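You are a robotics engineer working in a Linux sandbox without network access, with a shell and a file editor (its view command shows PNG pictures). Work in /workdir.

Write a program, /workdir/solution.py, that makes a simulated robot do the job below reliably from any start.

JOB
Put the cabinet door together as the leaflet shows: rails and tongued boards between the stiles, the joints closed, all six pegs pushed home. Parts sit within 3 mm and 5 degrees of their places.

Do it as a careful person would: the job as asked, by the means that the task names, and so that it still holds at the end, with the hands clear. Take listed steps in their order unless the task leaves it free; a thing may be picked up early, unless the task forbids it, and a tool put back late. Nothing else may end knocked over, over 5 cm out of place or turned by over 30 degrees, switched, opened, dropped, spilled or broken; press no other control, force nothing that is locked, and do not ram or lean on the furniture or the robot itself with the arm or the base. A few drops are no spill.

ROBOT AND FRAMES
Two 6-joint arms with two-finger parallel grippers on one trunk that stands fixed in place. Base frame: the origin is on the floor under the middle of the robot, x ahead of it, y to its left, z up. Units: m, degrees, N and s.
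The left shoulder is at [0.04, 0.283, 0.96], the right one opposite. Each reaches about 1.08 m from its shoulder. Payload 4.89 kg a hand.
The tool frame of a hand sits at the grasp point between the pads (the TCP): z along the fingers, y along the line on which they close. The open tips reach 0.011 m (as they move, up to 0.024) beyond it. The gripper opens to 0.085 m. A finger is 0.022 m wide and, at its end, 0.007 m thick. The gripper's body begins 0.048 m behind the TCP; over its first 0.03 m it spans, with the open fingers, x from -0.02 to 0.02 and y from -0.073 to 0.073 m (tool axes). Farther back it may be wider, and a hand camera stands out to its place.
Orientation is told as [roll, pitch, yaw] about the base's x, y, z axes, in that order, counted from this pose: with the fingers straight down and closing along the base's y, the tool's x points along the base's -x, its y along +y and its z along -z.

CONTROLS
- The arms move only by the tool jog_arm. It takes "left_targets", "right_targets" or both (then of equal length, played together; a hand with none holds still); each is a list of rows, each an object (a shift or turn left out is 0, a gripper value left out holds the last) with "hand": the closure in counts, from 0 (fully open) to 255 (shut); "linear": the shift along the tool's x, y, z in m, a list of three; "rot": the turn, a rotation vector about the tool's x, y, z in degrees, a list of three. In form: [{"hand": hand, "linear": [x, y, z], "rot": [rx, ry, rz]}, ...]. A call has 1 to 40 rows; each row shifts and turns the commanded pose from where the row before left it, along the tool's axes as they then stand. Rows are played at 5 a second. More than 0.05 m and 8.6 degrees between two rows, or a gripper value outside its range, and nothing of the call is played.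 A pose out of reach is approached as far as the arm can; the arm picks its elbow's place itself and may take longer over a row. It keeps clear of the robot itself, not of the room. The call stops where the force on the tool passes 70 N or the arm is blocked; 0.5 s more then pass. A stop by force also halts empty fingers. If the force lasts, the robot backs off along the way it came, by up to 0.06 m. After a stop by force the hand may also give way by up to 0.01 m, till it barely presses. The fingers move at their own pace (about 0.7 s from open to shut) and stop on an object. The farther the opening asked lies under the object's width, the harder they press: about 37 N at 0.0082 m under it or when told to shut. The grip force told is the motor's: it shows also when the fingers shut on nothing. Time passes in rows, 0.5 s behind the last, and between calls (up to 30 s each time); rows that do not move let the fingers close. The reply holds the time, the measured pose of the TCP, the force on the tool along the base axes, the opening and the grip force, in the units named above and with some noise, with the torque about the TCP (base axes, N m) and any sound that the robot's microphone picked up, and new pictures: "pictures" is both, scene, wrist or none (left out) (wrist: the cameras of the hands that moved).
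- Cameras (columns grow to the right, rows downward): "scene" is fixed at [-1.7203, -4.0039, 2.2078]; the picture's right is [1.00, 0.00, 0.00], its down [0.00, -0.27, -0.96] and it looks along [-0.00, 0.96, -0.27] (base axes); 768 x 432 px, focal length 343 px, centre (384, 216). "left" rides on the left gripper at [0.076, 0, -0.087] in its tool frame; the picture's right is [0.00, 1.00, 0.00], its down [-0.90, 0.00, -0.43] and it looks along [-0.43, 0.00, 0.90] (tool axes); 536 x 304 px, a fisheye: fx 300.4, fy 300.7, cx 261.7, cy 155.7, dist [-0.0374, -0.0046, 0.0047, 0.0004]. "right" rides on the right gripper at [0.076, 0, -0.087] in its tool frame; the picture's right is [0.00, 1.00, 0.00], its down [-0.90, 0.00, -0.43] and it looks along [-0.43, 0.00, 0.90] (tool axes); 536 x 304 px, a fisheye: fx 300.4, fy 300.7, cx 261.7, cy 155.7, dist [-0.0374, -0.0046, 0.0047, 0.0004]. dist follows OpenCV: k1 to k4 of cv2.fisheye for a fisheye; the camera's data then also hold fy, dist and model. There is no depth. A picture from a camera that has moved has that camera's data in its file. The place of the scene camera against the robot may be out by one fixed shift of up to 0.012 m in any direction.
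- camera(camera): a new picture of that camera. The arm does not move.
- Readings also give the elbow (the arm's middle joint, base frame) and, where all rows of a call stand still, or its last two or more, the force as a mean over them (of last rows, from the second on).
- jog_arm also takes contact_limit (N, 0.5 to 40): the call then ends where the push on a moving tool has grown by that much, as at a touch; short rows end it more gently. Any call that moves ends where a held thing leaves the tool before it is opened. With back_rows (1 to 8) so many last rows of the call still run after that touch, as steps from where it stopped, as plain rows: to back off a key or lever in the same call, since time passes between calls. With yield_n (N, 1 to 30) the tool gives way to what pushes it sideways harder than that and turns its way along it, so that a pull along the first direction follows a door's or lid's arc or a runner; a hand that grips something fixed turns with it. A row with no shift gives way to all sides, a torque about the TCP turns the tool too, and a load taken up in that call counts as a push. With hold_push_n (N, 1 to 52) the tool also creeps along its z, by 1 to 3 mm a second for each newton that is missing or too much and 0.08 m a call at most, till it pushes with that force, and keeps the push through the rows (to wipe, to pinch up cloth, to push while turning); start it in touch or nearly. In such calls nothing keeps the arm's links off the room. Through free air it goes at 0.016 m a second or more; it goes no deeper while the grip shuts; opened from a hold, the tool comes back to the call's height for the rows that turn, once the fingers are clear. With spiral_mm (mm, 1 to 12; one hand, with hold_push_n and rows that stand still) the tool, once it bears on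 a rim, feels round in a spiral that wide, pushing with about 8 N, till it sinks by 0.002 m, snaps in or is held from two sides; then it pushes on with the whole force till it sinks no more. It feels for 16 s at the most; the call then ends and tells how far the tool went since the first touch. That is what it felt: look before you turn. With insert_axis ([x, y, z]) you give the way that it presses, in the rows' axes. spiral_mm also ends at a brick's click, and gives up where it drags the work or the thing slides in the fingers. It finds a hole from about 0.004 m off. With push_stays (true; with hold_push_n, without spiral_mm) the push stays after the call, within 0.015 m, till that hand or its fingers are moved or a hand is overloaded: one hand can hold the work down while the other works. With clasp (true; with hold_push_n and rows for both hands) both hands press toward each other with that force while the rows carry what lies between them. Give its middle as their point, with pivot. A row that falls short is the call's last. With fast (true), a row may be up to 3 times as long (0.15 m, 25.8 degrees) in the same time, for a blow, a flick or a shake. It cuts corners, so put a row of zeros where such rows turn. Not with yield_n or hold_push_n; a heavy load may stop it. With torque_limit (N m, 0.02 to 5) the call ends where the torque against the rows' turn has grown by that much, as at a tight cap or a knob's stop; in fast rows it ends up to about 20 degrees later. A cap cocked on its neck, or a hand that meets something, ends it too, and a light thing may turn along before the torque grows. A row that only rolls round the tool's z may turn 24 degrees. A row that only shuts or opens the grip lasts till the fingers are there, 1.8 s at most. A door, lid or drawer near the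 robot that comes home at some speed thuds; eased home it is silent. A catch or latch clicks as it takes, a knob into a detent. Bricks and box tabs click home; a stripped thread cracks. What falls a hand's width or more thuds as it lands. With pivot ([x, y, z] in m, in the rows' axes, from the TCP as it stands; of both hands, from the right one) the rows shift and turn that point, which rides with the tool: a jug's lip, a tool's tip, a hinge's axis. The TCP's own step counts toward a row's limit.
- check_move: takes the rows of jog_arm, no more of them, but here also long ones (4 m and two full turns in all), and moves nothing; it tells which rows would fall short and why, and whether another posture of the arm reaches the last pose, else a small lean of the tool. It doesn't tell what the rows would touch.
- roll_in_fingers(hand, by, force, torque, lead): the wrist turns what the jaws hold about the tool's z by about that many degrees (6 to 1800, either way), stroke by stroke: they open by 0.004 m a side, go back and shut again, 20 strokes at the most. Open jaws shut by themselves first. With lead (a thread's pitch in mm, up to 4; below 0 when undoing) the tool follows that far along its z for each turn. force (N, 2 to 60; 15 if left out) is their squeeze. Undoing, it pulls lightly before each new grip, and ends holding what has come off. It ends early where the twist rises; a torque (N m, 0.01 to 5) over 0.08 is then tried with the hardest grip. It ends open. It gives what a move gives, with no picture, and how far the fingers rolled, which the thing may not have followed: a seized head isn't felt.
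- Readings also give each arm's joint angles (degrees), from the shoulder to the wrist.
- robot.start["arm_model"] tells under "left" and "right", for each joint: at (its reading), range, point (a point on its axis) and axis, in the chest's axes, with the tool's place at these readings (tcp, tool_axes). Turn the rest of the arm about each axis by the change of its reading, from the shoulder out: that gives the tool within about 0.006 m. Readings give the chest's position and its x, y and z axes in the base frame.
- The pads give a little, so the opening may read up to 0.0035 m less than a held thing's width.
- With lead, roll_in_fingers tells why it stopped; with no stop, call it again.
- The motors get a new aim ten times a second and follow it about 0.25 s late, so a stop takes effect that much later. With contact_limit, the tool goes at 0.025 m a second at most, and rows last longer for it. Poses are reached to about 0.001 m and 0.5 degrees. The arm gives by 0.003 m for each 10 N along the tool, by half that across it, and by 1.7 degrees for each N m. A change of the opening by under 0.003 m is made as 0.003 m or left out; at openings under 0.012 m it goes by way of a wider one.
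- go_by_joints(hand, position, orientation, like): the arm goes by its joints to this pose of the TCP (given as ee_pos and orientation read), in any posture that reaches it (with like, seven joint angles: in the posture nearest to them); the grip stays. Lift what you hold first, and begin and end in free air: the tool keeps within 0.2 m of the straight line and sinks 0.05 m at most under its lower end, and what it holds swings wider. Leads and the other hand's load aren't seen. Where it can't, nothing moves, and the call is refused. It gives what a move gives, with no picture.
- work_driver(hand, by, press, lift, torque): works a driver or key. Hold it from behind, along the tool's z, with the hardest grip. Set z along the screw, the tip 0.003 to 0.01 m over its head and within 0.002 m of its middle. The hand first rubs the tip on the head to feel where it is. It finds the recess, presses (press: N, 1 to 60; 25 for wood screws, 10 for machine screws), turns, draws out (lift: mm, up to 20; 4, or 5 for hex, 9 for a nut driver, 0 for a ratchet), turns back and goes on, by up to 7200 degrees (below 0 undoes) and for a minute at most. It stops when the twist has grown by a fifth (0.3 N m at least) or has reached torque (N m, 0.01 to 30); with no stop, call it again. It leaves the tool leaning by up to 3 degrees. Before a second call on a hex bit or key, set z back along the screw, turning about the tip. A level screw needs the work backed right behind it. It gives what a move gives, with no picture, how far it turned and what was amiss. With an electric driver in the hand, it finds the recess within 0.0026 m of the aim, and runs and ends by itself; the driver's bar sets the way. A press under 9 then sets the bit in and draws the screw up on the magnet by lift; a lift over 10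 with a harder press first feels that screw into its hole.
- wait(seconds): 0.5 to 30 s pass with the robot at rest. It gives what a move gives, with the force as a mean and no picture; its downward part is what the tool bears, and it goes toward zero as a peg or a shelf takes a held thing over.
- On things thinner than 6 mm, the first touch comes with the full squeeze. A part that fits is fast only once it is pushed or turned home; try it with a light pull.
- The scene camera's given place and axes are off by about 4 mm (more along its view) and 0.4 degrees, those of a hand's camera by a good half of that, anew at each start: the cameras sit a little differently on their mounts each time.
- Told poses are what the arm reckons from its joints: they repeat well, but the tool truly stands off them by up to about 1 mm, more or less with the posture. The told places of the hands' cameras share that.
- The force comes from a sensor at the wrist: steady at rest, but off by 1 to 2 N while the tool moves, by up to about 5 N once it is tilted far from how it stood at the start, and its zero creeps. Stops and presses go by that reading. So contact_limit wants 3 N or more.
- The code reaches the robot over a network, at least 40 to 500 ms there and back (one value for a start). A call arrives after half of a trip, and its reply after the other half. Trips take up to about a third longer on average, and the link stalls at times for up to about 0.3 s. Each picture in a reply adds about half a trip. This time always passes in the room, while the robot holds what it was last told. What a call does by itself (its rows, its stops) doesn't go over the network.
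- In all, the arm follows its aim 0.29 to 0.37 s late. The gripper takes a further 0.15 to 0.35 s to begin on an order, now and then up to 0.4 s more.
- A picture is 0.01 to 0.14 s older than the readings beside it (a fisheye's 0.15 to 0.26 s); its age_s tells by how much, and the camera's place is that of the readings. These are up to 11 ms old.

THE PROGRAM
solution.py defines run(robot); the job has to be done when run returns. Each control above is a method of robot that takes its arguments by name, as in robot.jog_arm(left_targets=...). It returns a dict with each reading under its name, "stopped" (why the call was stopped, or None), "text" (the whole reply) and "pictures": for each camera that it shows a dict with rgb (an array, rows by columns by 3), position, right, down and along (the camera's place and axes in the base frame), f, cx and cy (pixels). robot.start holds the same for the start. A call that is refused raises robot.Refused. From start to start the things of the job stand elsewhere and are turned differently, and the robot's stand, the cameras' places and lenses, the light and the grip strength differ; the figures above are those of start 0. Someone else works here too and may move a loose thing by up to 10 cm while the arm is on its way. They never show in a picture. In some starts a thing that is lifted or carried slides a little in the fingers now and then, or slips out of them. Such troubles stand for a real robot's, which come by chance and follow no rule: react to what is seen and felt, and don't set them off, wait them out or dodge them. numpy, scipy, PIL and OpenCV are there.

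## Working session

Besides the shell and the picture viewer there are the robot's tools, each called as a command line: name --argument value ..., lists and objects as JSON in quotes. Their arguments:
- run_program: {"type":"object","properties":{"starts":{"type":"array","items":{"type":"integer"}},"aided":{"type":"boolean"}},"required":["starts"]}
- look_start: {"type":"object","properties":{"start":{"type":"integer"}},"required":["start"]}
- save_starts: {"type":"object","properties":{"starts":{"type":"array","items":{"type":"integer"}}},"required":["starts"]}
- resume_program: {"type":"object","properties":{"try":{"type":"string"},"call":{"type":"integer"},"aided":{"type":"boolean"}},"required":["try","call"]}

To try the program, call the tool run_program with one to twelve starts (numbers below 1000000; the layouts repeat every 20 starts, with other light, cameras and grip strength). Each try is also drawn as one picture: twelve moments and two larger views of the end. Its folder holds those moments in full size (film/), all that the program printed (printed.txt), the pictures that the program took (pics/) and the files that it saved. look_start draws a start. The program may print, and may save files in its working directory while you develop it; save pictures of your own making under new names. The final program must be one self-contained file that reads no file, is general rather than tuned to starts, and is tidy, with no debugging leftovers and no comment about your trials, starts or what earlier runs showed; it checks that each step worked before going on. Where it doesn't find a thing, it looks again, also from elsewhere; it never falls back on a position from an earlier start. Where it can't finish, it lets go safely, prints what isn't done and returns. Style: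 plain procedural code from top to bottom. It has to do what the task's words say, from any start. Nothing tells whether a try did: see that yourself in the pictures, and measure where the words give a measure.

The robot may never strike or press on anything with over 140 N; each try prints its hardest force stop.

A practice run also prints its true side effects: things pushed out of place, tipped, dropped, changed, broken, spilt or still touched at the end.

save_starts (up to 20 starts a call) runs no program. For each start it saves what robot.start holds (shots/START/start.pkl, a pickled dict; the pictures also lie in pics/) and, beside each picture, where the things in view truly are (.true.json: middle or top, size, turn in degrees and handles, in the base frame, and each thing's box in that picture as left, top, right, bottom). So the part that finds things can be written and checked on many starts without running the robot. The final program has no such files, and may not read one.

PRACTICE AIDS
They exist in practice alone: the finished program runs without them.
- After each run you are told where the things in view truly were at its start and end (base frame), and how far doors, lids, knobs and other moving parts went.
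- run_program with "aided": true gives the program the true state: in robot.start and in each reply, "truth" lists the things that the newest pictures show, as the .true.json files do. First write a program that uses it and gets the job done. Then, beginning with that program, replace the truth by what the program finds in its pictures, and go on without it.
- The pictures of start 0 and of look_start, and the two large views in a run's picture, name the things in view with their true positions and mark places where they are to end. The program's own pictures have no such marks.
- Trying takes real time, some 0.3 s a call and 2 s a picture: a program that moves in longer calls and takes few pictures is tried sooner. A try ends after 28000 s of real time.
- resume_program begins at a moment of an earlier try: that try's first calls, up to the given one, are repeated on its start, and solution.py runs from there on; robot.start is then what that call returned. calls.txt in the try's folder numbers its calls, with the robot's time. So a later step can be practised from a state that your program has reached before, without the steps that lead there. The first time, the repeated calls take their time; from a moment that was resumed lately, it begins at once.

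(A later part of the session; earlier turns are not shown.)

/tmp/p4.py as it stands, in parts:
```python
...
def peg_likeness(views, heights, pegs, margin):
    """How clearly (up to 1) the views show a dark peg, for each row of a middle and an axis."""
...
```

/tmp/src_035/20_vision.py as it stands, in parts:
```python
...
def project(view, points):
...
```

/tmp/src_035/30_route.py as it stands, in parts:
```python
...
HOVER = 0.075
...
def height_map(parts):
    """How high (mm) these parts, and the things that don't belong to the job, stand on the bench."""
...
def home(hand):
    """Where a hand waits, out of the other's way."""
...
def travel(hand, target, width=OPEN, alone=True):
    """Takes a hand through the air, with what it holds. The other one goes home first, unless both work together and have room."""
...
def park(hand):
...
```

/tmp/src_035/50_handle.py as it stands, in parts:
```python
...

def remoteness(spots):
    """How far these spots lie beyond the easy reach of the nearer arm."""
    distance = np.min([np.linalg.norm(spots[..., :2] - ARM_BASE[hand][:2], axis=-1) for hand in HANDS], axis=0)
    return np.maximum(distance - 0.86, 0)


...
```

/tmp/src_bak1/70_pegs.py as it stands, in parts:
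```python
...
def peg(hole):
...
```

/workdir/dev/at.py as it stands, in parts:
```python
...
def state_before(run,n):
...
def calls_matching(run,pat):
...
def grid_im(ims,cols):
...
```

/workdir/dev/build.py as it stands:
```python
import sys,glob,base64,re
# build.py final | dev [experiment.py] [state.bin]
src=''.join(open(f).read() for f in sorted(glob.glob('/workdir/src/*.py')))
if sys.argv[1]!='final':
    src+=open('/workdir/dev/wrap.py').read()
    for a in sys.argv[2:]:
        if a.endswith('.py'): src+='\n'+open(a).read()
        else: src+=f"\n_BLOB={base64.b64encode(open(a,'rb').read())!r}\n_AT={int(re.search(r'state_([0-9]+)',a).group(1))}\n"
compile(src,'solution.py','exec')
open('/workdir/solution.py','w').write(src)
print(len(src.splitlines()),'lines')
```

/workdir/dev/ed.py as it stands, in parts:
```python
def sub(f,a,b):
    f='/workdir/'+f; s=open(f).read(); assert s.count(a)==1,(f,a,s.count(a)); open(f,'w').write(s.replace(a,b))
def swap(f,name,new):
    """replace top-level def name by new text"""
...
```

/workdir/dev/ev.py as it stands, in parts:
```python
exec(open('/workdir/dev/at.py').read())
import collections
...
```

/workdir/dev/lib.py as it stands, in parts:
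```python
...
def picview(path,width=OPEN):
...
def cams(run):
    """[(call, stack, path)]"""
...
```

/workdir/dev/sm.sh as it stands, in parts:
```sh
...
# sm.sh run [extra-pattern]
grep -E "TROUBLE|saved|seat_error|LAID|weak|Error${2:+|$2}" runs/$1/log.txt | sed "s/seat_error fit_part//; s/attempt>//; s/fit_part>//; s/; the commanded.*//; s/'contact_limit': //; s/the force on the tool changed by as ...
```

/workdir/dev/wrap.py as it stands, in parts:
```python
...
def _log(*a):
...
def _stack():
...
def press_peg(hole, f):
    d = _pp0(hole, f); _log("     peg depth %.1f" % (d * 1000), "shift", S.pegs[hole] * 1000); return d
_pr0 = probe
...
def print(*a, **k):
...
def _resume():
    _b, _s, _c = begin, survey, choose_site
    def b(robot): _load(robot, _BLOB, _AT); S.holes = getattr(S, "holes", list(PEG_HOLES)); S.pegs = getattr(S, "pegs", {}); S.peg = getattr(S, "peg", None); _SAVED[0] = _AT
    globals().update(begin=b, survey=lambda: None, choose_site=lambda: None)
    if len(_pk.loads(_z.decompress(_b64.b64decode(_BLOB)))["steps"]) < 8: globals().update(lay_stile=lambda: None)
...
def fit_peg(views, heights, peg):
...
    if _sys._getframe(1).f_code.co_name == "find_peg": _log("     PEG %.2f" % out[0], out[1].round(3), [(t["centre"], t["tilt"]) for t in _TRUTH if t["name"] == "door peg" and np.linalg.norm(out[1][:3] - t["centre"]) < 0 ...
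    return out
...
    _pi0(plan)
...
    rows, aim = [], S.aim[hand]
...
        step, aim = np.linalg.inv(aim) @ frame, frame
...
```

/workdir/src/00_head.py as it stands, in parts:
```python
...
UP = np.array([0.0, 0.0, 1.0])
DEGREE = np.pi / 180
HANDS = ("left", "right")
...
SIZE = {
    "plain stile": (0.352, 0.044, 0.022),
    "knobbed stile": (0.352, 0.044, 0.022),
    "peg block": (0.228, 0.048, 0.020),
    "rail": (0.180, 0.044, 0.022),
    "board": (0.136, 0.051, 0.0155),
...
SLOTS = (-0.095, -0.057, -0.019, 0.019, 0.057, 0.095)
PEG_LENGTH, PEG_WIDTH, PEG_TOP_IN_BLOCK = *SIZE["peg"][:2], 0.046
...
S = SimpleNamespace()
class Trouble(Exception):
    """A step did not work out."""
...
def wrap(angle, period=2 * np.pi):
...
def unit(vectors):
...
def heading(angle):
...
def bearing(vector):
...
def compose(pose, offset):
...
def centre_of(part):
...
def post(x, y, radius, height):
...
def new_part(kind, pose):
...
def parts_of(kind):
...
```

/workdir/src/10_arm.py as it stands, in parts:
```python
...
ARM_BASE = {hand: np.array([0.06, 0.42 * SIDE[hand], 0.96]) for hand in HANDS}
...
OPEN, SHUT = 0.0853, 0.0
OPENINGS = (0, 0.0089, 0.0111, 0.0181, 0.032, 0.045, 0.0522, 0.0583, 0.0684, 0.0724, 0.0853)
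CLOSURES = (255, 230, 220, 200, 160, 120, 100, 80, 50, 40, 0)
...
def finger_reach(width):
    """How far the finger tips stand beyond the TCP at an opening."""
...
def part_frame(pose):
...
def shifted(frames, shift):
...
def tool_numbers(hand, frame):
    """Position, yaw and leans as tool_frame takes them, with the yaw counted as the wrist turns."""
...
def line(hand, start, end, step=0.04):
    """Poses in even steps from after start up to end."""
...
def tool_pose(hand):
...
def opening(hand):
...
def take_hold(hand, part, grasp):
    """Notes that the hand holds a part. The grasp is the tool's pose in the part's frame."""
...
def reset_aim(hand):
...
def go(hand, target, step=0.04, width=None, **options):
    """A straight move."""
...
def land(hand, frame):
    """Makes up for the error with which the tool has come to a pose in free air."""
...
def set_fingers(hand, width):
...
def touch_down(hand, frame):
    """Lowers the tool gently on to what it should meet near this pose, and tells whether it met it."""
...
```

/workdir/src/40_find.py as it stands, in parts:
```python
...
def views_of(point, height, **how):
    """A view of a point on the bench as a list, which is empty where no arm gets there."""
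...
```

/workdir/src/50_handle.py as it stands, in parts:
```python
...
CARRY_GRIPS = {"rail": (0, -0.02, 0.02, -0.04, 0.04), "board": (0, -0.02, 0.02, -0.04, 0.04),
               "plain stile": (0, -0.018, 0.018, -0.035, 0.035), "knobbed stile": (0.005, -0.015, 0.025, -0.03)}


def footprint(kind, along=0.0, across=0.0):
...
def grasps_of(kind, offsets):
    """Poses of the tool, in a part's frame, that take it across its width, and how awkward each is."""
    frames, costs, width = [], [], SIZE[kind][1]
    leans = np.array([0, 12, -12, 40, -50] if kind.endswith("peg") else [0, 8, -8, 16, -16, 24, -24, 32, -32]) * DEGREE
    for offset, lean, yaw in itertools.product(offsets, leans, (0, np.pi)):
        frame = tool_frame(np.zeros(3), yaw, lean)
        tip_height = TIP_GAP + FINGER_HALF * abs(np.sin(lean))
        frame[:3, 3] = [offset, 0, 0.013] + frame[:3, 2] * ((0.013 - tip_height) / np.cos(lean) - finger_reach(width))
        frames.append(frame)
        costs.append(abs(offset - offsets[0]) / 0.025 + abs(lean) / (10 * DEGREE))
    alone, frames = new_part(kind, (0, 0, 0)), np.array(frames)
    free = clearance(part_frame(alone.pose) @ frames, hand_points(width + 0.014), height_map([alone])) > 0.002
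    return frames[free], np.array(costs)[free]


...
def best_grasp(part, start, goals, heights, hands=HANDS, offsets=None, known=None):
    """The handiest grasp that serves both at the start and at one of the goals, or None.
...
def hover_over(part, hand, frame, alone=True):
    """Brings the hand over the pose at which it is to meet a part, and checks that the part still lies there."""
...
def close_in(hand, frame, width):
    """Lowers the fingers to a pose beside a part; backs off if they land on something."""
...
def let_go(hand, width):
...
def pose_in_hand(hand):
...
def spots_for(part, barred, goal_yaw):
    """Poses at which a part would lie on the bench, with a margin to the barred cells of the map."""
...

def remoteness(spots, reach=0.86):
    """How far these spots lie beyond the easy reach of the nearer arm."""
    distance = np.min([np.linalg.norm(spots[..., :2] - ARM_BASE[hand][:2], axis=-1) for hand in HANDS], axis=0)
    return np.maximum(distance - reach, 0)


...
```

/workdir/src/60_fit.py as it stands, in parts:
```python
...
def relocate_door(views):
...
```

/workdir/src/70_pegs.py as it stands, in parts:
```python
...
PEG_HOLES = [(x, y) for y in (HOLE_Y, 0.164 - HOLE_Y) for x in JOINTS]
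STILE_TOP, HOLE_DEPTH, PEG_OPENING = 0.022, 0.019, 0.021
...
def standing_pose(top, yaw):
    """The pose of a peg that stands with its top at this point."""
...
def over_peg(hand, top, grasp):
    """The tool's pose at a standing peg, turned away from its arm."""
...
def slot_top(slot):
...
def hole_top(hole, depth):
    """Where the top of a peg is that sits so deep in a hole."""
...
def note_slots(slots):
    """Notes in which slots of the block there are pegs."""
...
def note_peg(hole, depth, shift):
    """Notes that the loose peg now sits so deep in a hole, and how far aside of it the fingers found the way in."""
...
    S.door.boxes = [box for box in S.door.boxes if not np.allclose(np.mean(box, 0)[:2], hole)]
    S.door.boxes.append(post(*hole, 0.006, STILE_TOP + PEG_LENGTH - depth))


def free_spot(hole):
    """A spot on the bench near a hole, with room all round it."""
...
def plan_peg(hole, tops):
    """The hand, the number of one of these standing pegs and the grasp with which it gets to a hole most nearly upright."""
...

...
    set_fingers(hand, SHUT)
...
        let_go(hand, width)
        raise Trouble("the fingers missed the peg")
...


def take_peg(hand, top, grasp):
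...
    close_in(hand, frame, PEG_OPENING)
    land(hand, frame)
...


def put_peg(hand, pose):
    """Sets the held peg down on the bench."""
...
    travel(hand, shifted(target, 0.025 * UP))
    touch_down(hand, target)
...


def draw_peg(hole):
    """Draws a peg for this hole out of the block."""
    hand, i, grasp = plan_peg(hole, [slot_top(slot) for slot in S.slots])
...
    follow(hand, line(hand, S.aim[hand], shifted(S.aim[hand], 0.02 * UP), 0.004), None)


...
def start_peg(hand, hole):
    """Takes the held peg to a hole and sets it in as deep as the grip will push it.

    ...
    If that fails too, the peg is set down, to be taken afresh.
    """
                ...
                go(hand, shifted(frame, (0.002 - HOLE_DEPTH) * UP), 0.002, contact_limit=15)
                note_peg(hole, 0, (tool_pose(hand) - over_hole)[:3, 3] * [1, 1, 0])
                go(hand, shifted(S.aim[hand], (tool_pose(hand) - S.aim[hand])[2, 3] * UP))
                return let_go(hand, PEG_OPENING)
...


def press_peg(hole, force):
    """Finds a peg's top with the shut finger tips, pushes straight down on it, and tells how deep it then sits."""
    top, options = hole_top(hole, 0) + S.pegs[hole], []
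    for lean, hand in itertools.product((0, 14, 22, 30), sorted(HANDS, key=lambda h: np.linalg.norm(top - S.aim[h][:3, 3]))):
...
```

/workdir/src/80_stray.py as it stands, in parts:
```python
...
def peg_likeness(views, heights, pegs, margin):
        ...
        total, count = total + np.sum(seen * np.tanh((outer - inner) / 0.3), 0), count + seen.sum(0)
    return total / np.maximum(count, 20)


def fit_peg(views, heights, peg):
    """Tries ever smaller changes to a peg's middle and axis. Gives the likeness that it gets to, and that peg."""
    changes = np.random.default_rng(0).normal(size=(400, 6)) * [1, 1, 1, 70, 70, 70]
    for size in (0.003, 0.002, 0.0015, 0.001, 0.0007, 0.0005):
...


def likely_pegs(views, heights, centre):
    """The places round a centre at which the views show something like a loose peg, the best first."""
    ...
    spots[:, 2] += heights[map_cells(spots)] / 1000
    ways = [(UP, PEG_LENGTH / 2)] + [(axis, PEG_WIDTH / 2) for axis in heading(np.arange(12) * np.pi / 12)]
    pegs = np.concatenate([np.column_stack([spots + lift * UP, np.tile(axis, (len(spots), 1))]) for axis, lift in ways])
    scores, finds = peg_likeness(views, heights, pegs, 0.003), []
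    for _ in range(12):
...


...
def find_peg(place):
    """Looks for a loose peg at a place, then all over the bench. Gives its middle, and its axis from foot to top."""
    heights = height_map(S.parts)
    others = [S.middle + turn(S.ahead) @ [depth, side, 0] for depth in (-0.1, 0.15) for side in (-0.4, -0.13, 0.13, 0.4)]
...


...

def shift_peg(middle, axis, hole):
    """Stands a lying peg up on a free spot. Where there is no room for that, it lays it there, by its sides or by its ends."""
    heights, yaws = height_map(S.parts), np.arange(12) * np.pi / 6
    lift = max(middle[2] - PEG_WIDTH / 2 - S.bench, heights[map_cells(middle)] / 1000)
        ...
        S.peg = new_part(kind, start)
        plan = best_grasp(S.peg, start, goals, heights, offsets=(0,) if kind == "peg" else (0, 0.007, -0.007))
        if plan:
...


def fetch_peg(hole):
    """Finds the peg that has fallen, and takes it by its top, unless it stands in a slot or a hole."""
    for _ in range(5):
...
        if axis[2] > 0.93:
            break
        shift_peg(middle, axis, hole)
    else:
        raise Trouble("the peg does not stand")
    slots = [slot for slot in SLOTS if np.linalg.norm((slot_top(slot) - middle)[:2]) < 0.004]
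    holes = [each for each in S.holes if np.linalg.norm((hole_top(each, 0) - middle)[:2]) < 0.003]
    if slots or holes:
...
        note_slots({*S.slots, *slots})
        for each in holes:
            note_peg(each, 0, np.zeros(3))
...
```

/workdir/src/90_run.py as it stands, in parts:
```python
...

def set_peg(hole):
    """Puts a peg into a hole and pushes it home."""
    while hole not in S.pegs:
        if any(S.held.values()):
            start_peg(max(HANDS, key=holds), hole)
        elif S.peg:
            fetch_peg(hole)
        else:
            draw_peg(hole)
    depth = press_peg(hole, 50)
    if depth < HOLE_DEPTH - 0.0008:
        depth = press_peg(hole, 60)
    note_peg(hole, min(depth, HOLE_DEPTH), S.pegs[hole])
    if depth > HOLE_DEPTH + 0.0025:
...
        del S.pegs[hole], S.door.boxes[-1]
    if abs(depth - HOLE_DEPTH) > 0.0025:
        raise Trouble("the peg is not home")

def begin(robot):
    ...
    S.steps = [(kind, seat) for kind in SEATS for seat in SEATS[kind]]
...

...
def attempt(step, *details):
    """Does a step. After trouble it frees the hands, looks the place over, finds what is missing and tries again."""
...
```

```bash
cd /workdir && cat > /tmp/p5.py <<'E'
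exec(open('/workdir/dev/ed.py').read())
f='src/70_pegs.py'
swap(f,'nip','''def nip(hand, width):
    """Shuts the fingers on the loose peg, and checks that they have it."""
    set_fingers(hand, SHUT)
    if abs(opening(hand) - SIZE[S.peg.kind][1]) > 0.003:
        let_go(hand, width)
        raise Trouble("the fingers missed the peg")
    take_hold(hand, S.peg, np.linalg.inv(part_frame(S.peg.pose)) @ tool_pose(hand))''')
swap(f,'take_peg','''def take_peg(hand, top, grasp):
    """Takes a standing peg, over which the hand is, by its top. It counts as loose until it sits in a hole."""
    S.peg = new_part("peg", standing_pose(top, bearing(top - ARM_BASE[hand])))
    frame = part_frame(S.peg.pose) @ grasp
    close_in(hand, frame, PEG_OPENING)
    land(hand, frame)
    nip(hand, PEG_OPENING)''')
swap(f,'put_peg','''def put_peg(hand, pose):
    """Sets the held peg down on the bench."""
    target = part_frame(pose) @ S.held[hand].grasp
    travel(hand, shifted(target, 0.025 * UP))
    touch_down(hand, target)
    S.peg.pose = pose
    let_go(hand, SIZE[S.peg.kind][1] + 0.011)''')
swap(f,'draw_peg','''def draw_peg(hole):
    """Draws a peg for this hole out of the block."""
    hand, i, grasp = plan_peg(hole, [slot_top(slot) for slot in S.slots])
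    slot = S.slots[i]
    hover_over(parts_of("peg block")[0], hand, over_peg(hand, slot_top(slot), grasp))
    note_slots({*S.slots} - {slot})
    take_peg(hand, slot_top(slot), grasp)
    follow(hand, line(hand, S.aim[hand], shifted(S.aim[hand], 0.02 * UP), 0.004), None)''')
sub(f,'S.pegs[hole], S.stray = shift, None','S.pegs[hole], S.peg = shift, None')
sub(f,'the peg last taken sits','the loose peg now sits')
f='src/80_stray.py'
swap(f,'pinch','''def pinch(plan):
    """Takes hold of the loose peg where it lies, with the finger tips all but on what it lies on."""
    hand, frame = plan.hand, part_frame(S.peg.pose) @ plan.grasp
    growth = finger_reach(SIZE[S.peg.kind][1]) - finger_reach(plan.widths[0])
    travel(hand, shifted(frame, HOVER * UP))
    close_in(hand, shifted(frame, 0.003 * UP), plan.widths[0])
    go(hand, shifted(frame, -(0.005 + growth) * UP), 0.001, contact_limit=4)
    go(hand, shifted(S.aim[hand], (0.001 + growth) * UP))
    nip(hand, plan.widths[0])''')
sub(f,'pinch(S.stray, plan)','pinch(plan)')
sub(f,'''        note_slots({*S.slots, *slots})
''','''        S.peg = None
        note_slots({*S.slots, *slots})
''')
for f in ('src/80_stray.py','src/90_run.py','dev/wrap.py'):
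    s=open('/workdir/'+f).read().replace('S.stray','S.peg').replace('"stray"','"peg"'); open('/workdir/'+f,'w').write(s)
s=open('/workdir/dev/wrap.py').read()
s+='''_fp0 = fit_peg
def fit_peg(views, heights, peg):
    out = _fp0(views, heights, peg)
    if _sys._getframe(1).f_code.co_name == "find_peg": _log("     PEG %.2f" % out[0], out[1].round(3), [(t["centre"], t["tilt"]) for t in _TRUTH if t["name"] == "door peg" and np.linalg.norm(out[1][:3] - t["centre"]) < 0.02])
    return out
_pi0 = pinch
def pinch(plan):
    _log("     PEG plan", S.peg.kind, plan.hand, tool_numbers(plan.hand, part_frame(S.peg.pose) @ plan.grasp)[3:] // DEGREE, "->", tool_numbers(plan.hand, part_frame(plan.goal) @ plan.grasp)[3:] // DEGREE, plan.goal[:2])
    _pi0(plan)
def _drop(hand, frames, k):
    rows, aim = [], S.aim[hand]
    c = int(np.interp(opening(hand) + 0.014, OPENINGS, CLOSURES))
    for i, frame in enumerate(frames[:k + 2]):
        step, aim = np.linalg.inv(aim) @ frame, frame
        rows.append({"linear": step[:3, 3].round(7).tolist(), "rot": Rotation.from_matrix(step[:3, :3]).as_rotvec(degrees=True).round(5).tolist(), **({"hand": c} if i >= k - 2 else {})})
    S.reading = S.robot.jog_arm(**{hand + "_targets": rows}); reset_aim(hand); S.scene = S.aim[hand][:3, 3] * [1, 1, 0] + S.bench * UP
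    opened = S.held[hand]; opened.part.pose = pose_in_hand(hand); opened.part.lost = True; S.held[hand] = None
    _log("DROP", opened.part.kind, frames[min(k, len(frames) - 1)][:3, 3])
    raise Trouble("dropped")
'''
open('/workdir/dev/wrap.py','w').write(s)
E
python3 /tmp/p5.py; cat > dev/e5.py <<'E'
_SHARES = [0.12, 0.3, 0.5, 0.65, 0.8, 0.95]
_follow0, _DONE = follow, set()
def follow(hand, frames, width):
    if S.held[hand] and "start_peg" in _stack() and "travel" in _stack() and "put_peg" not in _stack() and len(S.holes) not in _DONE:
        _DONE.add(len(S.holes)); _drop(hand, frames, max(1, int(_SHARES[6 - len(S.holes)] * len(frames))))
    _follow0(hand, frames, width)
E
python3 dev/build.py dev dev/e5.py runs/027_start1/state_0533*.bin
```

```text
2133 lines
```

resume_program --try "027_start1" --call 533 --aided true

```text
start 1: the program ran to its end; ended at 2310 s after 390 calls; force stops 1, the hardest at 70 N; side effects: none; picture: runs/038_start1/film.png
truly, at the start (base frame, m): plain door stile middle [0.877, -0.043, 0.751], turned 119.0 degrees; knobbed door stile middle [0.685, -0.029, 0.764], turned -83.0 degrees; door rail middle [0.878, 0.207, 0.751], turned -103.0 degrees; door rail middle [0.929, 0.312, 0.751], turned -91.0 degrees; door rail middle [0.93, 0.392, 0.751], turned -83.0 degrees; tongued board middle [0.709, -0.27, 0.749], turned -91.0 degrees; tongued board middle [0.747, -0.396, 0.749], turned -69.0 degrees; tongued board middle [0.895, -0.263, 0.749], turned -96.0 degrees; tongued board middle [0.957, -0.389, 0.749], turned -61.0 degrees; door peg middle [0.701, 0.434, 0.768], turned -93.0 degrees; door peg middle [0.699, 0.396, 0.768], turned -93.0 degrees; door peg middle [0.697, 0.358, 0.768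], turned -93.0 degrees; door peg middle [0.695, 0.32, 0.768], turned -93.0 degrees; door peg middle [0.693, 0.282, 0.768], turned -93.0 degrees; door peg middle [0.691, 0.244, 0.768], turned -93.0 degrees; peg block middle [0.696, 0.339, 0.75], turned -93.0 degrees
truly, at the end (base frame, m): plain door stile middle [0.655, -0.016, 0.751], turned 85.0 degrees; knobbed door stile middle [0.818, -0.029, 0.764], turned 85.0 degrees; door rail middle [0.749, 0.125, 0.751], turned -95.0 degrees; door rail middle [0.736, -0.023, 0.751], turned -95.0 degrees; door rail middle [0.724, -0.17, 0.751], turned -95.0 degrees; tongued board middle [0.732, -0.071, 0.749], turned -95.0 degrees; tongued board middle [0.745, 0.076, 0.749], turned -95.0 degrees; tongued board middle [0.727, -0.123, 0.749], turned -95.0 degrees; tongued board middle [0.74, 0.025, 0.749], turned -95.0 degrees; door peg middle [0.799, -0.176, 0.761], turned -141.0 degrees; door peg middle [0.813, -0.029, 0.761], turned -9.0 degrees; door peg middle [0.825, 0.119, 0.761], turned -29.0 degrees; door peg middle [0.648, -0.164, 0.761], turned -110.0 degrees; door peg middle [0.661, -0.017, 0.761], turned -25.0 degrees; door peg middle [0.674, 0.13, 0.761], turned -108.0 degrees; peg block middle [0.695, 0.339, 0.75], turned -94.0 degrees
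The door is together, and all six pegs are home.
calls 923 real 734
```

```bash
cd /workdir && grep -E "TROUBLE|PEG|DROP|peg depth|probe [0-9-]|passed its limit|Error" runs/038_start1/log.txt | sed -E 's/attempt>//g; s/set_peg>//; s/ +/ /g' | grep -v dropped | cut -c1-200
```

```text
DROP peg [0.6911 0.2443 0.8387]
 PEG 0.93 [ 0.692 0.244 0.77 -0.058 0.015 0.998] [([0.691, 0.244, 0.768], 0)]
 probe 3.3
 peg depth 19.6 shift [ 0.0893 -0.3661 -0. ]
DROP peg [0.6824 0.1676 0.8556]
 PEG 1.00 [ 0.695 0.285 0.764 0.145 0.989 -0.018] [([0.694, 0.285, 0.765], 90)]
 PEG plan peg right [81. 39. -1.] -> [-30. -50. -1.] [ 0.6966 -0.3118]
 PEG 0.98 [ 0.702 -0.313 0.76 -0.015 -0.005 1. ] [([0.702, -0.313, 0.758], 180)]
 probe 2.7
 peg depth 19.4 shift [ 0.3367 -0.3131 -0. ]
DROP peg [ 0.6644 -0.0184 0.8557]
 PEG 0.99 [ 0.67 0.049 0.781 -0.011 -0.001 1. ] [([0.669, 0.048, 0.78], 0)]
 probe 4.1
 peg depth 19.4 shift [ 0.4419 0.2337 -0. ]
DROP peg [0.8099 0.1475 0.8387]
 PEG 0.84 [ 0.784 0.196 0.744 -0.454 0.888 -0.069] [([0.784, 0.196, 0.745], 90)]
 PEG plan peg left [-63. 39. -1.] -> [ 89. -50. -1.] [ 0.7509 -0.3191]
 PEG 0.98 [ 0.752 -0.315 0.76 -0.009 -0.003 1. ] [([0.752, -0.315, 0.758], 180)]
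 probe 2.6
 peg depth 19.7 shift [-0.2356 0.2896 -0. ]
DROP peg [ 0.8141 -0.0363 0.8393]
 PEG 0.91 [ 0.796 0.055 0.762 0.028 0.988 -0.15 ] [([0.795, 0.055, 0.763], 90)]
 PEG plan crosswise peg right [-2. 0. 0.] -> [0. 0. 0.] [ 0.7509 -0.3141]
 PEG 0.96 [ 0.75 -0.314 0.744 0.022 0.998 -0.065] [([0.75, -0.314, 0.745], 90)]
 PEG plan peg right [88. 39. 0.] -> [-61. -50. -1.] [ 0.7484 -0.3098]
 PEG 0.98 [ 0.751 -0.314 0.76 -0.008 -0.005 1. ] [([0.751, -0.314, 0.758], 180)]
 probe 2.0
864 t=2171 press_peg>press_peg R 3 [0.8155, -0.0345, 0.8029] [-0.1, -0.2, 27.0] F [-3.0, -0.5, 2.9] w 0.0 g34 ['stops so far: 1, the hardest at 70 N', 'stopped in row 3 (right hand): the force on the 
 peg depth 19.6 shift [ 0.8368 0.9341 -0. ]
DROP peg [ 0.7983 -0.1801 0.8378]
 PEG 0.99 [ 0.801 -0.18 0.777 -0.082 0.194 0.978] [([0.801, -0.181, 0.775], 13)]
 peg depth 12.1 shift [0. 0. 0.]
 peg depth 14.8 shift [0. 0. 0.]
 !! TROUBLE assemble>set_peg the peg is not home
 peg depth 19.6 shift [0. 0. 0.]
```

```bash
cd /workdir && cat > /tmp/p6.py <<'E'
exec(open('/workdir/dev/ed.py').read())
swap('src/80_stray.py','fetch_peg','''def fetch_peg(hole):
    """Finds the loose peg, stands it up if need be, and takes it by its top."""
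    for _ in range(5):
        middle, axis = find_peg(centre_of(S.peg))
        if axis[2] > 0.93:
            top = middle + (PEG_LENGTH / 2 - 0.002) * axis
            hand, _, grasp = plan_peg(hole, [top])
            travel(hand, shifted(over_peg(hand, top, grasp), HOVER * UP))
            return take_peg(hand, top, grasp)
        shift_peg(middle, axis, hole)
    raise Trouble("the peg does not stand")''')
s=open('/workdir/src/80_stray.py').read().rstrip('\n')+'\n\n\n'; open('/workdir/src/80_stray.py','w').write(s)
f='src/70_pegs.py'
swap(f,'note_slots','')
swap(f,'note_peg','')
swap(f,'draw_peg','''def draw_peg(hole):
    """Draws a peg for this hole out of the block."""
    block, (hand, i, grasp) = parts_of("peg block")[0], plan_peg(hole, [slot_top(slot) for slot in S.slots])
    hover_over(block, hand, over_peg(hand, slot_top(S.slots[i]), grasp))
    del block.boxes[1 + i]
    take_peg(hand, slot_top(S.slots.pop(i)), grasp)
    follow(hand, line(hand, S.aim[hand], shifted(S.aim[hand], 0.02 * UP), 0.004), None)''')
sub(f,'''                note_peg(hole, 0, (tool_pose(hand) - over_hole)[:3, 3] * [1, 1, 0])
''','''                S.peg, S.peg_shift = None, (tool_pose(hand) - over_hole)[:3, 3] * [1, 1, 0]
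                S.door.boxes.append(post(*hole, 0.006, STILE_TOP + PEG_LENGTH))
''')
sub(f,'S.pegs[hole], []','S.peg_shift, []')
swap('src/90_run.py','set_peg','''def set_peg(hole):
    """Puts a peg into a hole and pushes it home."""
    if S.peg_shift is None:
        if not any(S.held.values()):
            (fetch_peg if S.peg else draw_peg)(hole)
        start_peg(max(HANDS, key=holds), hole)
    depth = press_peg(hole, 50)
    if not -0.0008 < depth - HOLE_DEPTH < 0.0025:
        relocate_door(views_of(hole_top(hole, PEG_LENGTH), 0.24))
        depth = press_peg(hole, 60)
    if depth < HOLE_DEPTH - 0.0025:
        raise Trouble("the peg is not home")
    S.peg_shift = None
    del S.door.boxes[-1]
    if depth > HOLE_DEPTH + 0.0025:
        S.peg = new_part("peg", compose(S.door.pose, (*hole, 0)))
        raise Trouble("the peg has come out of its hole")
    S.door.boxes.append(post(*hole, 0.006, STILE_TOP + PEG_LENGTH - depth))''')
sub('src/90_run.py','S.slots, S.holes, S.pegs, S.peg = list(SLOTS), list(PEG_HOLES), {}, None','S.slots, S.holes, S.peg, S.peg_shift = list(SLOTS), list(PEG_HOLES), None, None')
sub('dev/wrap.py','S.pegs = getattr(S, "pegs", {});','S.peg_shift = getattr(S, "peg_shift", None);')
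sub('dev/wrap.py','S.pegs[hole] * 1000','S.peg_shift * 1000')
E
python3 /tmp/p6.py; ls runs/035_start128/state* | tail -7; cat > dev/e6.py <<'E'
def _main(robot):
    begin(robot); block = parts_of("peg block")[0]
    places = [lambda: (compose(S.door.pose, (0.176, 0.08, np.pi / 2)), 0.0), lambda: (compose(block.pose, (0.03, 0.030, 0)), 0.0),
              lambda: (compose(S.door.pose, (0.183, 0.1, 0)), 0.022), lambda: (compose(S.door.pose, (0.0275, 0.08, np.pi / 2)), 0.018),
              lambda: (compose(S.door.pose, (0.0, 0.1915, 0)), 0.0), lambda: (compose(S.door.pose, (-0.12, 0.09, 0.4)), 0.022)]
    for place in places:
        hole = S.holes[0]
        draw_peg(hole); hand = max(HANDS, key=holds); spot = free_spot(hole)
        target = over_peg(hand, spot + 0.04 * UP, S.held[hand].grasp)
        travel(hand, shifted(target, 0.02 * UP)); lean = target.copy(); lean[:3, :3] = lean[:3, :3] @ Rotation.from_rotvec([0.45, 0, 0]).as_matrix()
        go(hand, lean); S.peg.pose = np.array([*spot[:2], 0]); let_go(hand, 0.03)
        middle, axis = find_peg(spot)
        pose, lift = place(); start = [*middle[:2], bearing(axis) + np.pi / 2, 0, 0, 0]
        S.peg = new_part("crosswise peg", start)
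        goals = [(*pose[:2], pose[2] + s * np.pi / 2, lift + 0.002, 0, 0) for s in (1, -1)]
        plan = best_grasp(S.peg, start, goals, height_map(S.parts), offsets=(0, 0.008, -0.008))
        if plan:
            _pi0(plan); h = plan.hand; t = part_frame(plan.goal) @ S.held[h].grasp
            travel(h, shifted(t, 0.025 * UP)); go(h, t, 0.004, contact_limit=5); S.peg.pose = pose; let_go(h, 0.045)
        _log("DROP placed", pose, bool(plan))
        attempt(set_peg, hole); S.holes.pop(0)
    for h in HANDS: park(h)
E
```

```text
runs/035_start128/state_0499_fit_part_knobbed.bin
runs/035_start128/state_0545_set_peg_-0.148.bin
runs/035_start128/state_0572_set_peg_0.0.bin
runs/035_start128/state_0598_set_peg_0.148.bin
runs/035_start128/state_0625_set_peg_-0.148.bin
runs/035_start128/state_0652_set_peg_0.0.bin
runs/035_start128/state_0680_set_peg_0.148.bin
```

```bash
cd /workdir && python3 dev/build.py dev dev/e6.py runs/035_start128/state_0545*.bin
```

```text
2126 lines
```

resume_program --try "035_start128" --call 545 --aided true

```text
start 128: the program ran to its end; ended at 1299 s after 8 calls; force stops 0; side effects: cdoor peg6 is still touched; picture: runs/039_start128/film.png
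truly, at the start (base frame, m): plain door stile middle [1.014, -0.024, 0.751], turned -78.0 degrees; knobbed door stile middle [0.811, -0.003, 0.764], turned -95.0 degrees; door rail middle [0.924, 0.215, 0.751], turned -91.0 degrees; door rail middle [0.916, 0.285, 0.751], turned -96.0 degrees; door rail middle [0.93, 0.391, 0.751], turned -72.0 degrees; tongued board middle [0.763, -0.246, 0.749], turned -92.0 degrees; tongued board middle [0.856, -0.441, 0.749], turned -96.0 degrees; tongued board middle [0.982, -0.273, 0.749], turned -80.0 degrees; tongued board middle [0.944, -0.356, 0.749], turned -87.0 degrees; door peg middle [0.73, 0.398, 0.768], turned -76.0 degrees; door peg middle [0.739, 0.361, 0.768], turned -76.0 degrees; door peg middle [0.748, 0.324, 0.768], turned -76.0 degrees; door peg middle [0.757, 0.287, 0.768], turned -76.0 degrees; door peg middle [0.767, 0.25, 0.768], turned -76.0 degrees; door peg middle [0.776, 0.213, 0.768], turned -76.0 degrees; peg block middle [0.753, 0.306, 0.75], turned -76.0 degrees
truly, at the end (base frame, m): plain door stile middle [0.711, 0.003, 0.751], turned 76.0 degrees; knobbed door stile middle [0.87, -0.037, 0.764], turned 76.0 degrees; door rail middle [0.827, 0.126, 0.751], turned -104.0 degrees; door rail middle [0.79, -0.017, 0.751], turned -104.0 degrees; door rail middle [0.754, -0.16, 0.751], turned -104.0 degrees; tongued board middle [0.766, -0.113, 0.749], turned -104.0 degrees; tongued board middle [0.802, 0.03, 0.749], turned -104.0 degrees; tongued board middle [0.778, -0.064, 0.749], turned -104.0 degrees; tongued board middle [0.815, 0.08, 0.749], turned -104.0 degrees; door peg middle [0.73, 0.398, 0.768], turned -76.0 degrees; door peg middle [0.739, 0.361, 0.768], turned -76.0 degrees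; door peg middle [0.748, 0.324, 0.768], turned -76.0 degrees; door peg middle [0.757, 0.287, 0.768], turned -76.0 degrees; door peg middle [0.767, 0.25, 0.768], turned -76.0 degrees; door peg middle [0.776, 0.213, 0.788], turned -76.0 degrees; peg block middle [0.753, 0.306, 0.75], turned -76.0 degrees
d]]]
                    ~~~~~~^^^^^^^^^^^^^^
  File "solution.py", line 754, in way_to
    raise Trouble(f"there is no way for the {hand} hand")
<run_path>.Trouble: there is no way for the left hand

calls 553 real 11
```

```bash
cd /workdir && cat > /tmp/p7.py <<'E'
exec(open('/workdir/dev/ed.py').read())
f='src/70_pegs.py'
swap(f,'free_spot','''def free_spot(hand):
    """A spot on the bench, with room all round it, that is near the door and handy for a hand."""
    barred = cv2.dilate(height_map(S.parts) | S.off_bench, np.ones((121, 121)))
    spots = spots_for(new_part("peg", (0, 0, 0)), barred, 0)[:, :2]
    costs = np.linalg.norm(spots - S.hub[:2], axis=1) + 2 * np.linalg.norm(spots - ARM_BASE[hand][:2], axis=1)
    return np.array([*spots[costs.argmin()], S.bench])''')
sub(f,'spot = free_spot(hole)','spot = free_spot(hand)')
f='src/80_stray.py'
sub(f,'''    spot = free_spot(hole)
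    upright = [standing_pose(spot + PEG_LENGTH * UP, yaw) for yaw in yaws]
    lying = [(*spot[:2], yaw) for yaw in yaws]
''','''    places = list(itertools.product(map(free_spot, HANDS), np.arange(12) * np.pi / 6))
    upright = [standing_pose(spot + PEG_LENGTH * UP, yaw) for spot, yaw in places]
    lying = [(*spot[:2], yaw) for spot, yaw in places]
''')
sub(f,'heights, yaws = height_map(S.parts), np.arange(12) * np.pi / 6','heights = height_map(S.parts)')
sub(f,'def shift_peg(middle, axis, hole):','def shift_peg(middle, axis):')
sub(f,'shift_peg(middle, axis, hole)\n','shift_peg(middle, axis)\n')
sub('src/50_handle.py','def remoteness(spots, reach=0.86):','''def remoteness(spots):''')
sub('src/50_handle.py','distance - reach','distance - 0.86')
sub('dev/e6.py','free_spot(hole)','free_spot(hand)')
E
python3 /tmp/p7.py; python3 dev/build.py dev dev/e6.py runs/035_start128/state_0545*.bin
```

```text
2126 lines
```

resume_program --try "035_start128" --call 545 --aided true

```text
start 128: the program ran to its end; ended at 2407 s after 449 calls; force stops 0; side effects: none; picture: runs/040_start128/film.png
truly, at the start (base frame, m): plain door stile middle [1.014, -0.024, 0.751], turned -78.0 degrees; knobbed door stile middle [0.811, -0.003, 0.764], turned -95.0 degrees; door rail middle [0.924, 0.215, 0.751], turned -91.0 degrees; door rail middle [0.916, 0.285, 0.751], turned -96.0 degrees; door rail middle [0.93, 0.391, 0.751], turned -72.0 degrees; tongued board middle [0.763, -0.246, 0.749], turned -92.0 degrees; tongued board middle [0.856, -0.441, 0.749], turned -96.0 degrees; tongued board middle [0.982, -0.273, 0.749], turned -80.0 degrees; tongued board middle [0.944, -0.356, 0.749], turned -87.0 degrees; door peg middle [0.73, 0.398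, 0.768], turned -76.0 degrees; door peg middle [0.739, 0.361, 0.768], turned -76.0 degrees; door peg middle [0.748, 0.324, 0.768], turned -76.0 degrees; door peg middle [0.757, 0.287, 0.768], turned -76.0 degrees; door peg middle [0.767, 0.25, 0.768], turned -76.0 degrees; door peg middle [0.776, 0.213, 0.768], turned -76.0 degrees; peg block middle [0.753, 0.306, 0.75], turned -76.0 degrees
truly, at the end (base frame, m): plain door stile middle [0.71, 0.003, 0.751], turned 76.0 degrees; knobbed door stile middle [0.869, -0.037, 0.764], turned 76.0 degrees; door rail middle [0.826, 0.126, 0.751], turned -104.0 degrees; door rail middle [0.79, -0.017, 0.751], turned -104.0 degrees; door rail middle [0.754, -0.161, 0.751], turned -104.0 degrees; tongued board middle [0.766, -0.113, 0.749], turned -104.0 degrees; tongued board middle [0.802, 0.03, 0.749], turned -104.0 degrees; tongued board middle [0.778, -0.064, 0.749], turned -104.0 degrees; tongued board middle [0.814, 0.08, 0.749], turned -104.0 degrees; door peg middle [0.739, 0.361, 0.768], turned -76.0 degrees; door peg middle [0.748, 0.324, 0.768], turned -76.0 degrees; door peg middle [0.763, -0.196, 0.757], turned -65.0 degrees; door peg middle [0.716, 0.002, 0.761], turned 141.0 degrees; door peg middle [0.753, 0.145, 0.761], turned 145.0 degrees; peg block middle [0.753, 0.306, 0.75], turned -76.0 degrees; leaflet middle [1.225, -0.134, 0.873], turned -101.0 degrees
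eg(middle, axis)
    ~~~~~~~~~^^^^^^^^^^^^^^
  File "solution.py", line 1832, in shift_peg
    raise Trouble("the fingers do not get at the peg")
<run_path>.Trouble: the fingers do not get at the peg

calls 994 real 705
```

```bash
cd /workdir && cat > dev/pg.sh <<'E'
grep -E "TROUBLE|PEG|DROP|PROP|peg depth|passed its limit|Error" runs/$1/log.txt | sed -E 's/attempt>//g; s/set_peg>//; s/ +/ /g' | grep -v dropped | cut -c1-${W:-160}
E
chmod +x dev/pg.sh; dev/pg.sh 040_start128
```

```text
 PEG 0.86 [0.89 0.257 0.745 0.206 0.979 0.003] [([0.89, 0.257, 0.745], 90)]
DROP placed [ 0.744 -0.1875 6.0325] False
 PEG 0.87 [ 0.89 0.257 0.745 0.204 0.979 -0.013] [([0.89, 0.257, 0.745], 90)]
 PEG plan peg left [-102. -50. -1.] -> [-31. 39. 0.] [ 0.7542 -0.3155]
 PEG 0.95 [ 0.75 -0.313 0.759 -0.007 0.004 1. ] [([0.75, -0.313, 0.758], 180)]
 peg depth 19.0 shift [ 0.7701 0.6858 -0. ]
 PEG 0.95 [ 0.889 0.257 0.745 0.178 0.984 -0.014] [([0.889, 0.257, 0.745], 90)]
DROP placed [0.7161 0.3273 1.8116] True
 PEG 0.92 [ 0.716 0.328 0.744 -0.221 0.972 -0.075] [([0.716, 0.328, 0.745], 90)]
 PEG plan crosswise peg left [12. 39. -1.] -> [-31. 39. 0.] [ 0.7499 -0.313 ]
 !! TROUBLE shift_peg>pinch>pinch>nip the fingers missed the peg
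 PEG 0.91 [ 0.716 0.328 0.744 -0.214 0.974 -0.071] [([0.716, 0.328, 0.745], 90)]
 PEG plan crosswise peg left [12. 39. 0.] -> [-31. 39. 0.] [ 0.7499 -0.313 ]
 !! TROUBLE shift_peg>pinch>pinch>nip the fingers missed the peg
 PEG 0.92 [ 0.716 0.328 0.744 -0.226 0.972 -0.057] [([0.716, 0.328, 0.745], 90)]
 PEG plan crosswise peg left [13. 0. 0.] -> [0. 0. 0.] [0.8899 0.262 ]
 PEG 0.95 [ 0.89 0.262 0.745 -0.017 1. -0.025] [([0.891, 0.262, 0.745], 90)]
 PEG plan peg left [-90. -50. -1.] -> [-31. 39. 0.] [ 0.7542 -0.3155]
 PEG 0.98 [ 0.75 -0.312 0.759 -0.01 0.002 1. ] [([0.75, -0.312, 0.758], 180)]
 peg depth 19.7 shift [-0.7207 -1.3325 -0. ]
 PEG 0.89 [ 0.891 0.258 0.744 0.234 0.972 -0.01 ] [([0.891, 0.258, 0.745], 90)]
DROP placed [ 0.7623 -0.198 4.4641] True
 PEG 0.73 [ 0.764 -0.19 0.742 0.307 0.938 -0.159] [([0.763, -0.196, 0.757], 35)]
 !! TROUBLE fetch_peg>shift_peg the fingers do not get at the peg
 PEG 0.76 [ 0.764 -0.191 0.74 0.292 0.847 -0.444] [([0.763, -0.196, 0.757], 35)]
 !! TROUBLE fetch_peg>shift_peg the fingers do not get at the peg
 PEG 0.77 [ 0.764 -0.191 0.741 0.32 0.848 -0.424] [([0.763, -0.196, 0.757], 35)]
 !! TROUBLE fetch_peg>shift_peg the fingers do not get at the peg
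 PEG 0.74 [ 0.765 -0.191 0.742 0.335 0.891 -0.307] [([0.763, -0.196, 0.757], 35)]
 !! TROUBLE fetch_peg>shift_peg the fingers do not get at the peg
 PEG 0.79 [ 0.765 -0.191 0.74 0.294 0.863 -0.411] [([0.763, -0.196, 0.757], 35)]
 !! TROUBLE fetch_peg>shift_peg the fingers do not get at the peg
 PEG 0.78 [ 0.764 -0.191 0.74 0.274 0.861 -0.429] [([0.763, -0.196, 0.757], 35)]
 !! TROUBLE fetch_peg>shift_peg the fingers do not get at the peg
 PEG 0.72 [ 0.765 -0.191 0.742 0.365 0.895 -0.255] [([0.763, -0.196, 0.757], 35)]
 !! TROUBLE fetch_peg>shift_peg the fingers do not get at the peg
 PEG 0.75 [ 0.765 -0.191 0.741 0.322 0.862 -0.391] [([0.763, -0.196, 0.757], 35)]
 !! TROUBLE fetch_peg>shift_peg the fingers do not get at the peg
 PEG 0.78 [ 0.765 -0.191 0.74 0.296 0.862 -0.412] [([0.763, -0.196, 0.757], 35)]
 !! TROUBLE fetch_peg>shift_peg the fingers do not get at the peg
 PEG 0.78 [ 0.765 -0.191 0.74 0.318 0.877 -0.36 ] [([0.763, -0.196, 0.757], 35)]
 !! TROUBLE fetch_peg>shift_peg the fingers do not get at the peg
 PEG 0.78 [ 0.764 -0.191 0.741 0.301 0.851 -0.429] [([0.763, -0.196, 0.757], 35)]
 !! TROUBLE fetch_peg>shift_peg the fingers do not get at the peg
 PEG 0.76 [ 0.765 -0.191 0.74 0.288 0.869 -0.402] [([0.763, -0.196, 0.757], 35)]
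 !! TROUBLE fetch_peg>shift_peg the fingers do not get at the peg
```

```bash
cd /workdir && cat > /tmp/p8.py <<'E'
exec(open('/workdir/dev/ed.py').read())
f='src/80_stray.py'
sub(f,'[1, 1, 1, 70, 70, 70]','[1, 1, 2, 70, 70, 70]')
sub(f,'''    ways = [(UP, PEG_LENGTH / 2)] + [(axis, PEG_WIDTH / 2) for axis in heading(np.arange(12) * np.pi / 12)]
    pegs = np.concatenate([np.column_stack([spots + lift * UP, np.tile(axis, (len(spots), 1))]) for axis, lift in ways])
''','''    axes = [UP, *heading(np.arange(12) * np.pi / 12), *unit(heading(np.arange(12) * np.pi / 6) + UP)]
    pegs = np.concatenate([np.column_stack([spots + (0.005 + 0.014 * axis[2]) * UP, np.tile(axis, (len(spots), 1))]) for axis in axes])
''')
sub(f,'''    return total / np.maximum(count, 20)''','''    return total / np.maximum(count, 20) * (middles[:, 2] - PEG_LENGTH / 2 * np.abs(axes[:, 2]) > S.bench - 0.003)''')
sub(f,'''offsets=(0,) if kind == "peg" else (0, 0.007, -0.007))''','offsets=(0, 0.007, -0.007, 0.014))')
f='src/50_handle.py'
sub(f,'''    leans = np.array([0, 12, -12, 40, -50] if kind.endswith("peg") else [0, 8, -8, 16, -16, 24, -24, 32, -32]) * DEGREE
    for offset, lean, yaw in itertools.product(offsets, leans, (0, np.pi)):''','''    leans = PEG_LEANS.get(kind, (0, 8, -8, 16, -16, 24, -24, 32, -32))
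    for offset, lean, yaw in itertools.product(offsets, np.radians(leans), (0, np.pi)):''')
sub(f,'''(0.005, -0.015, 0.025, -0.03)}
''','''(0.005, -0.015, 0.025, -0.03)}
PEG_LEANS = {"peg": (0, 12, -12, 40, -50), "crosswise peg": (0, 12, -12)}
''')
E
python3 /tmp/p8.py; cat > /tmp/a.py <<'E'
exec(open('/workdir/dev/at.py').read())
run='runs/040_start128'; n=calls_matching(run,'do not get at')[0][0]
state_before(run,n); cs=[c for c in cams(run) if c[0]<=n][-6:]; vs=[picview(c[2]) for c in cs]; H=height_map(S.parts)
t=time.time(); ps=likely_pegs(vs[:3],H,np.array([0.7623,-0.198,0.74])); print(ps,time.time()-t)
l,p=fit_peg(vs[3:],H,ps[0]); print(l,p)
cv2.imwrite('/tmp/a.png',grid_im([v.rgb[::-1,::-1,::-1].astype(np.uint8)[20:200,140:400] for v in vs],3))
def pinch(plan): print(S.peg.kind,plan.hand,tool_numbers(plan.hand, part_frame(S.peg.pose) @ plan.grasp)/[1,1,1,DEGREE,DEGREE,DEGREE],plan.grasp[:3,3],plan.goal)
def put_peg(*a): pass
t=time.time(); shift_peg(p[:3],np.copysign(1,p[5])*p[3:]); print(time.time()-t)
E
python3 /tmp/a.py
```

```text
[array([ 0.7655, -0.1908,  0.7445,  0.3609,  0.9301, -0.0687]), array([ 0.732 , -0.0343,  0.7697, -0.0523, -0.6869,  0.7249])] 5.494978427886963
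0.7397727012634278 [ 0.765  -0.1901  0.7461  0.3548  0.9339 -0.0436]
peg right [ 0.7588 -0.2065  0.7703 69.1952 12.     -0.    ] [ 0.0175 -0.      0.0293] [ 0.7499 -0.308   1.5708  0.018  -1.5708  0.    ]
0.07478213310241699
```

View /tmp/a.png

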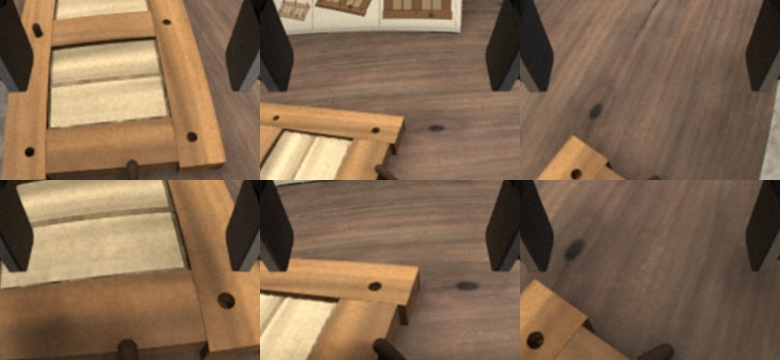

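```bash
cd /workdir && sed -i 's/"peg": (0, 12, -12, 40, -50)/"peg": (0, 40, -50)/' src/50_handle.py && cat > /tmp/a.py <<'E'
exec(open('/workdir/dev/at.py').read())
run='runs/040_start128'; n=calls_matching(run,'do not get at')[0][0]
state_before(run,n); cs=[c for c in cams(run) if c[0]<=n][-6:]; vs=[picview(c[2]) for c in cs]; H=height_map(S.parts)
T=np.array([0.763,-0.196,0.757,0.25*0.57,0.97*0.57,0.82]); F=np.array([0.765,-0.1901,0.7461,0.3548,0.9339,-0.0436])
for v in (vs[:3],vs[3:]): print(peg_likeness(v,H,np.array([T,F]),0.003),peg_likeness(v,H,np.array([T,F]),0.0015),fit_peg(v,H,T))
ims=[]
for v in vs:
    c=project(v,T[:3]).astype(int); im=cv2.resize(v.rgb[...,::-1].astype(np.uint8),None,fx=3,fy=3)
    for P,col in ((T,(0,255,0)),(F,(0,0,255))):
        a,b=((project(v,P[:3]+s*0.018*P[3:])*3+1).astype(int).tolist() for s in (-1,1)); cv2.line(im,a,b,col,1)
    ims.append(cv2.getRectSubPix(im,(300,300),(c*3.).tolist()))
cv2.imwrite('/tmp/a.png',grid_im(ims,3))
E
python3 /tmp/a.py
```

```text
[0.6023 0.8359] [0.561  0.7211] (np.float64(0.715842288473378), array([ 0.764 , -0.1931,  0.7537,  0.1838,  0.6522,  0.7354]))
[0.6519 0.7409] [0.6148 0.7407] (np.float64(0.8757632573445638), array([ 0.763 , -0.1942,  0.7579,  0.1462,  0.5304,  0.835 ]))
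```

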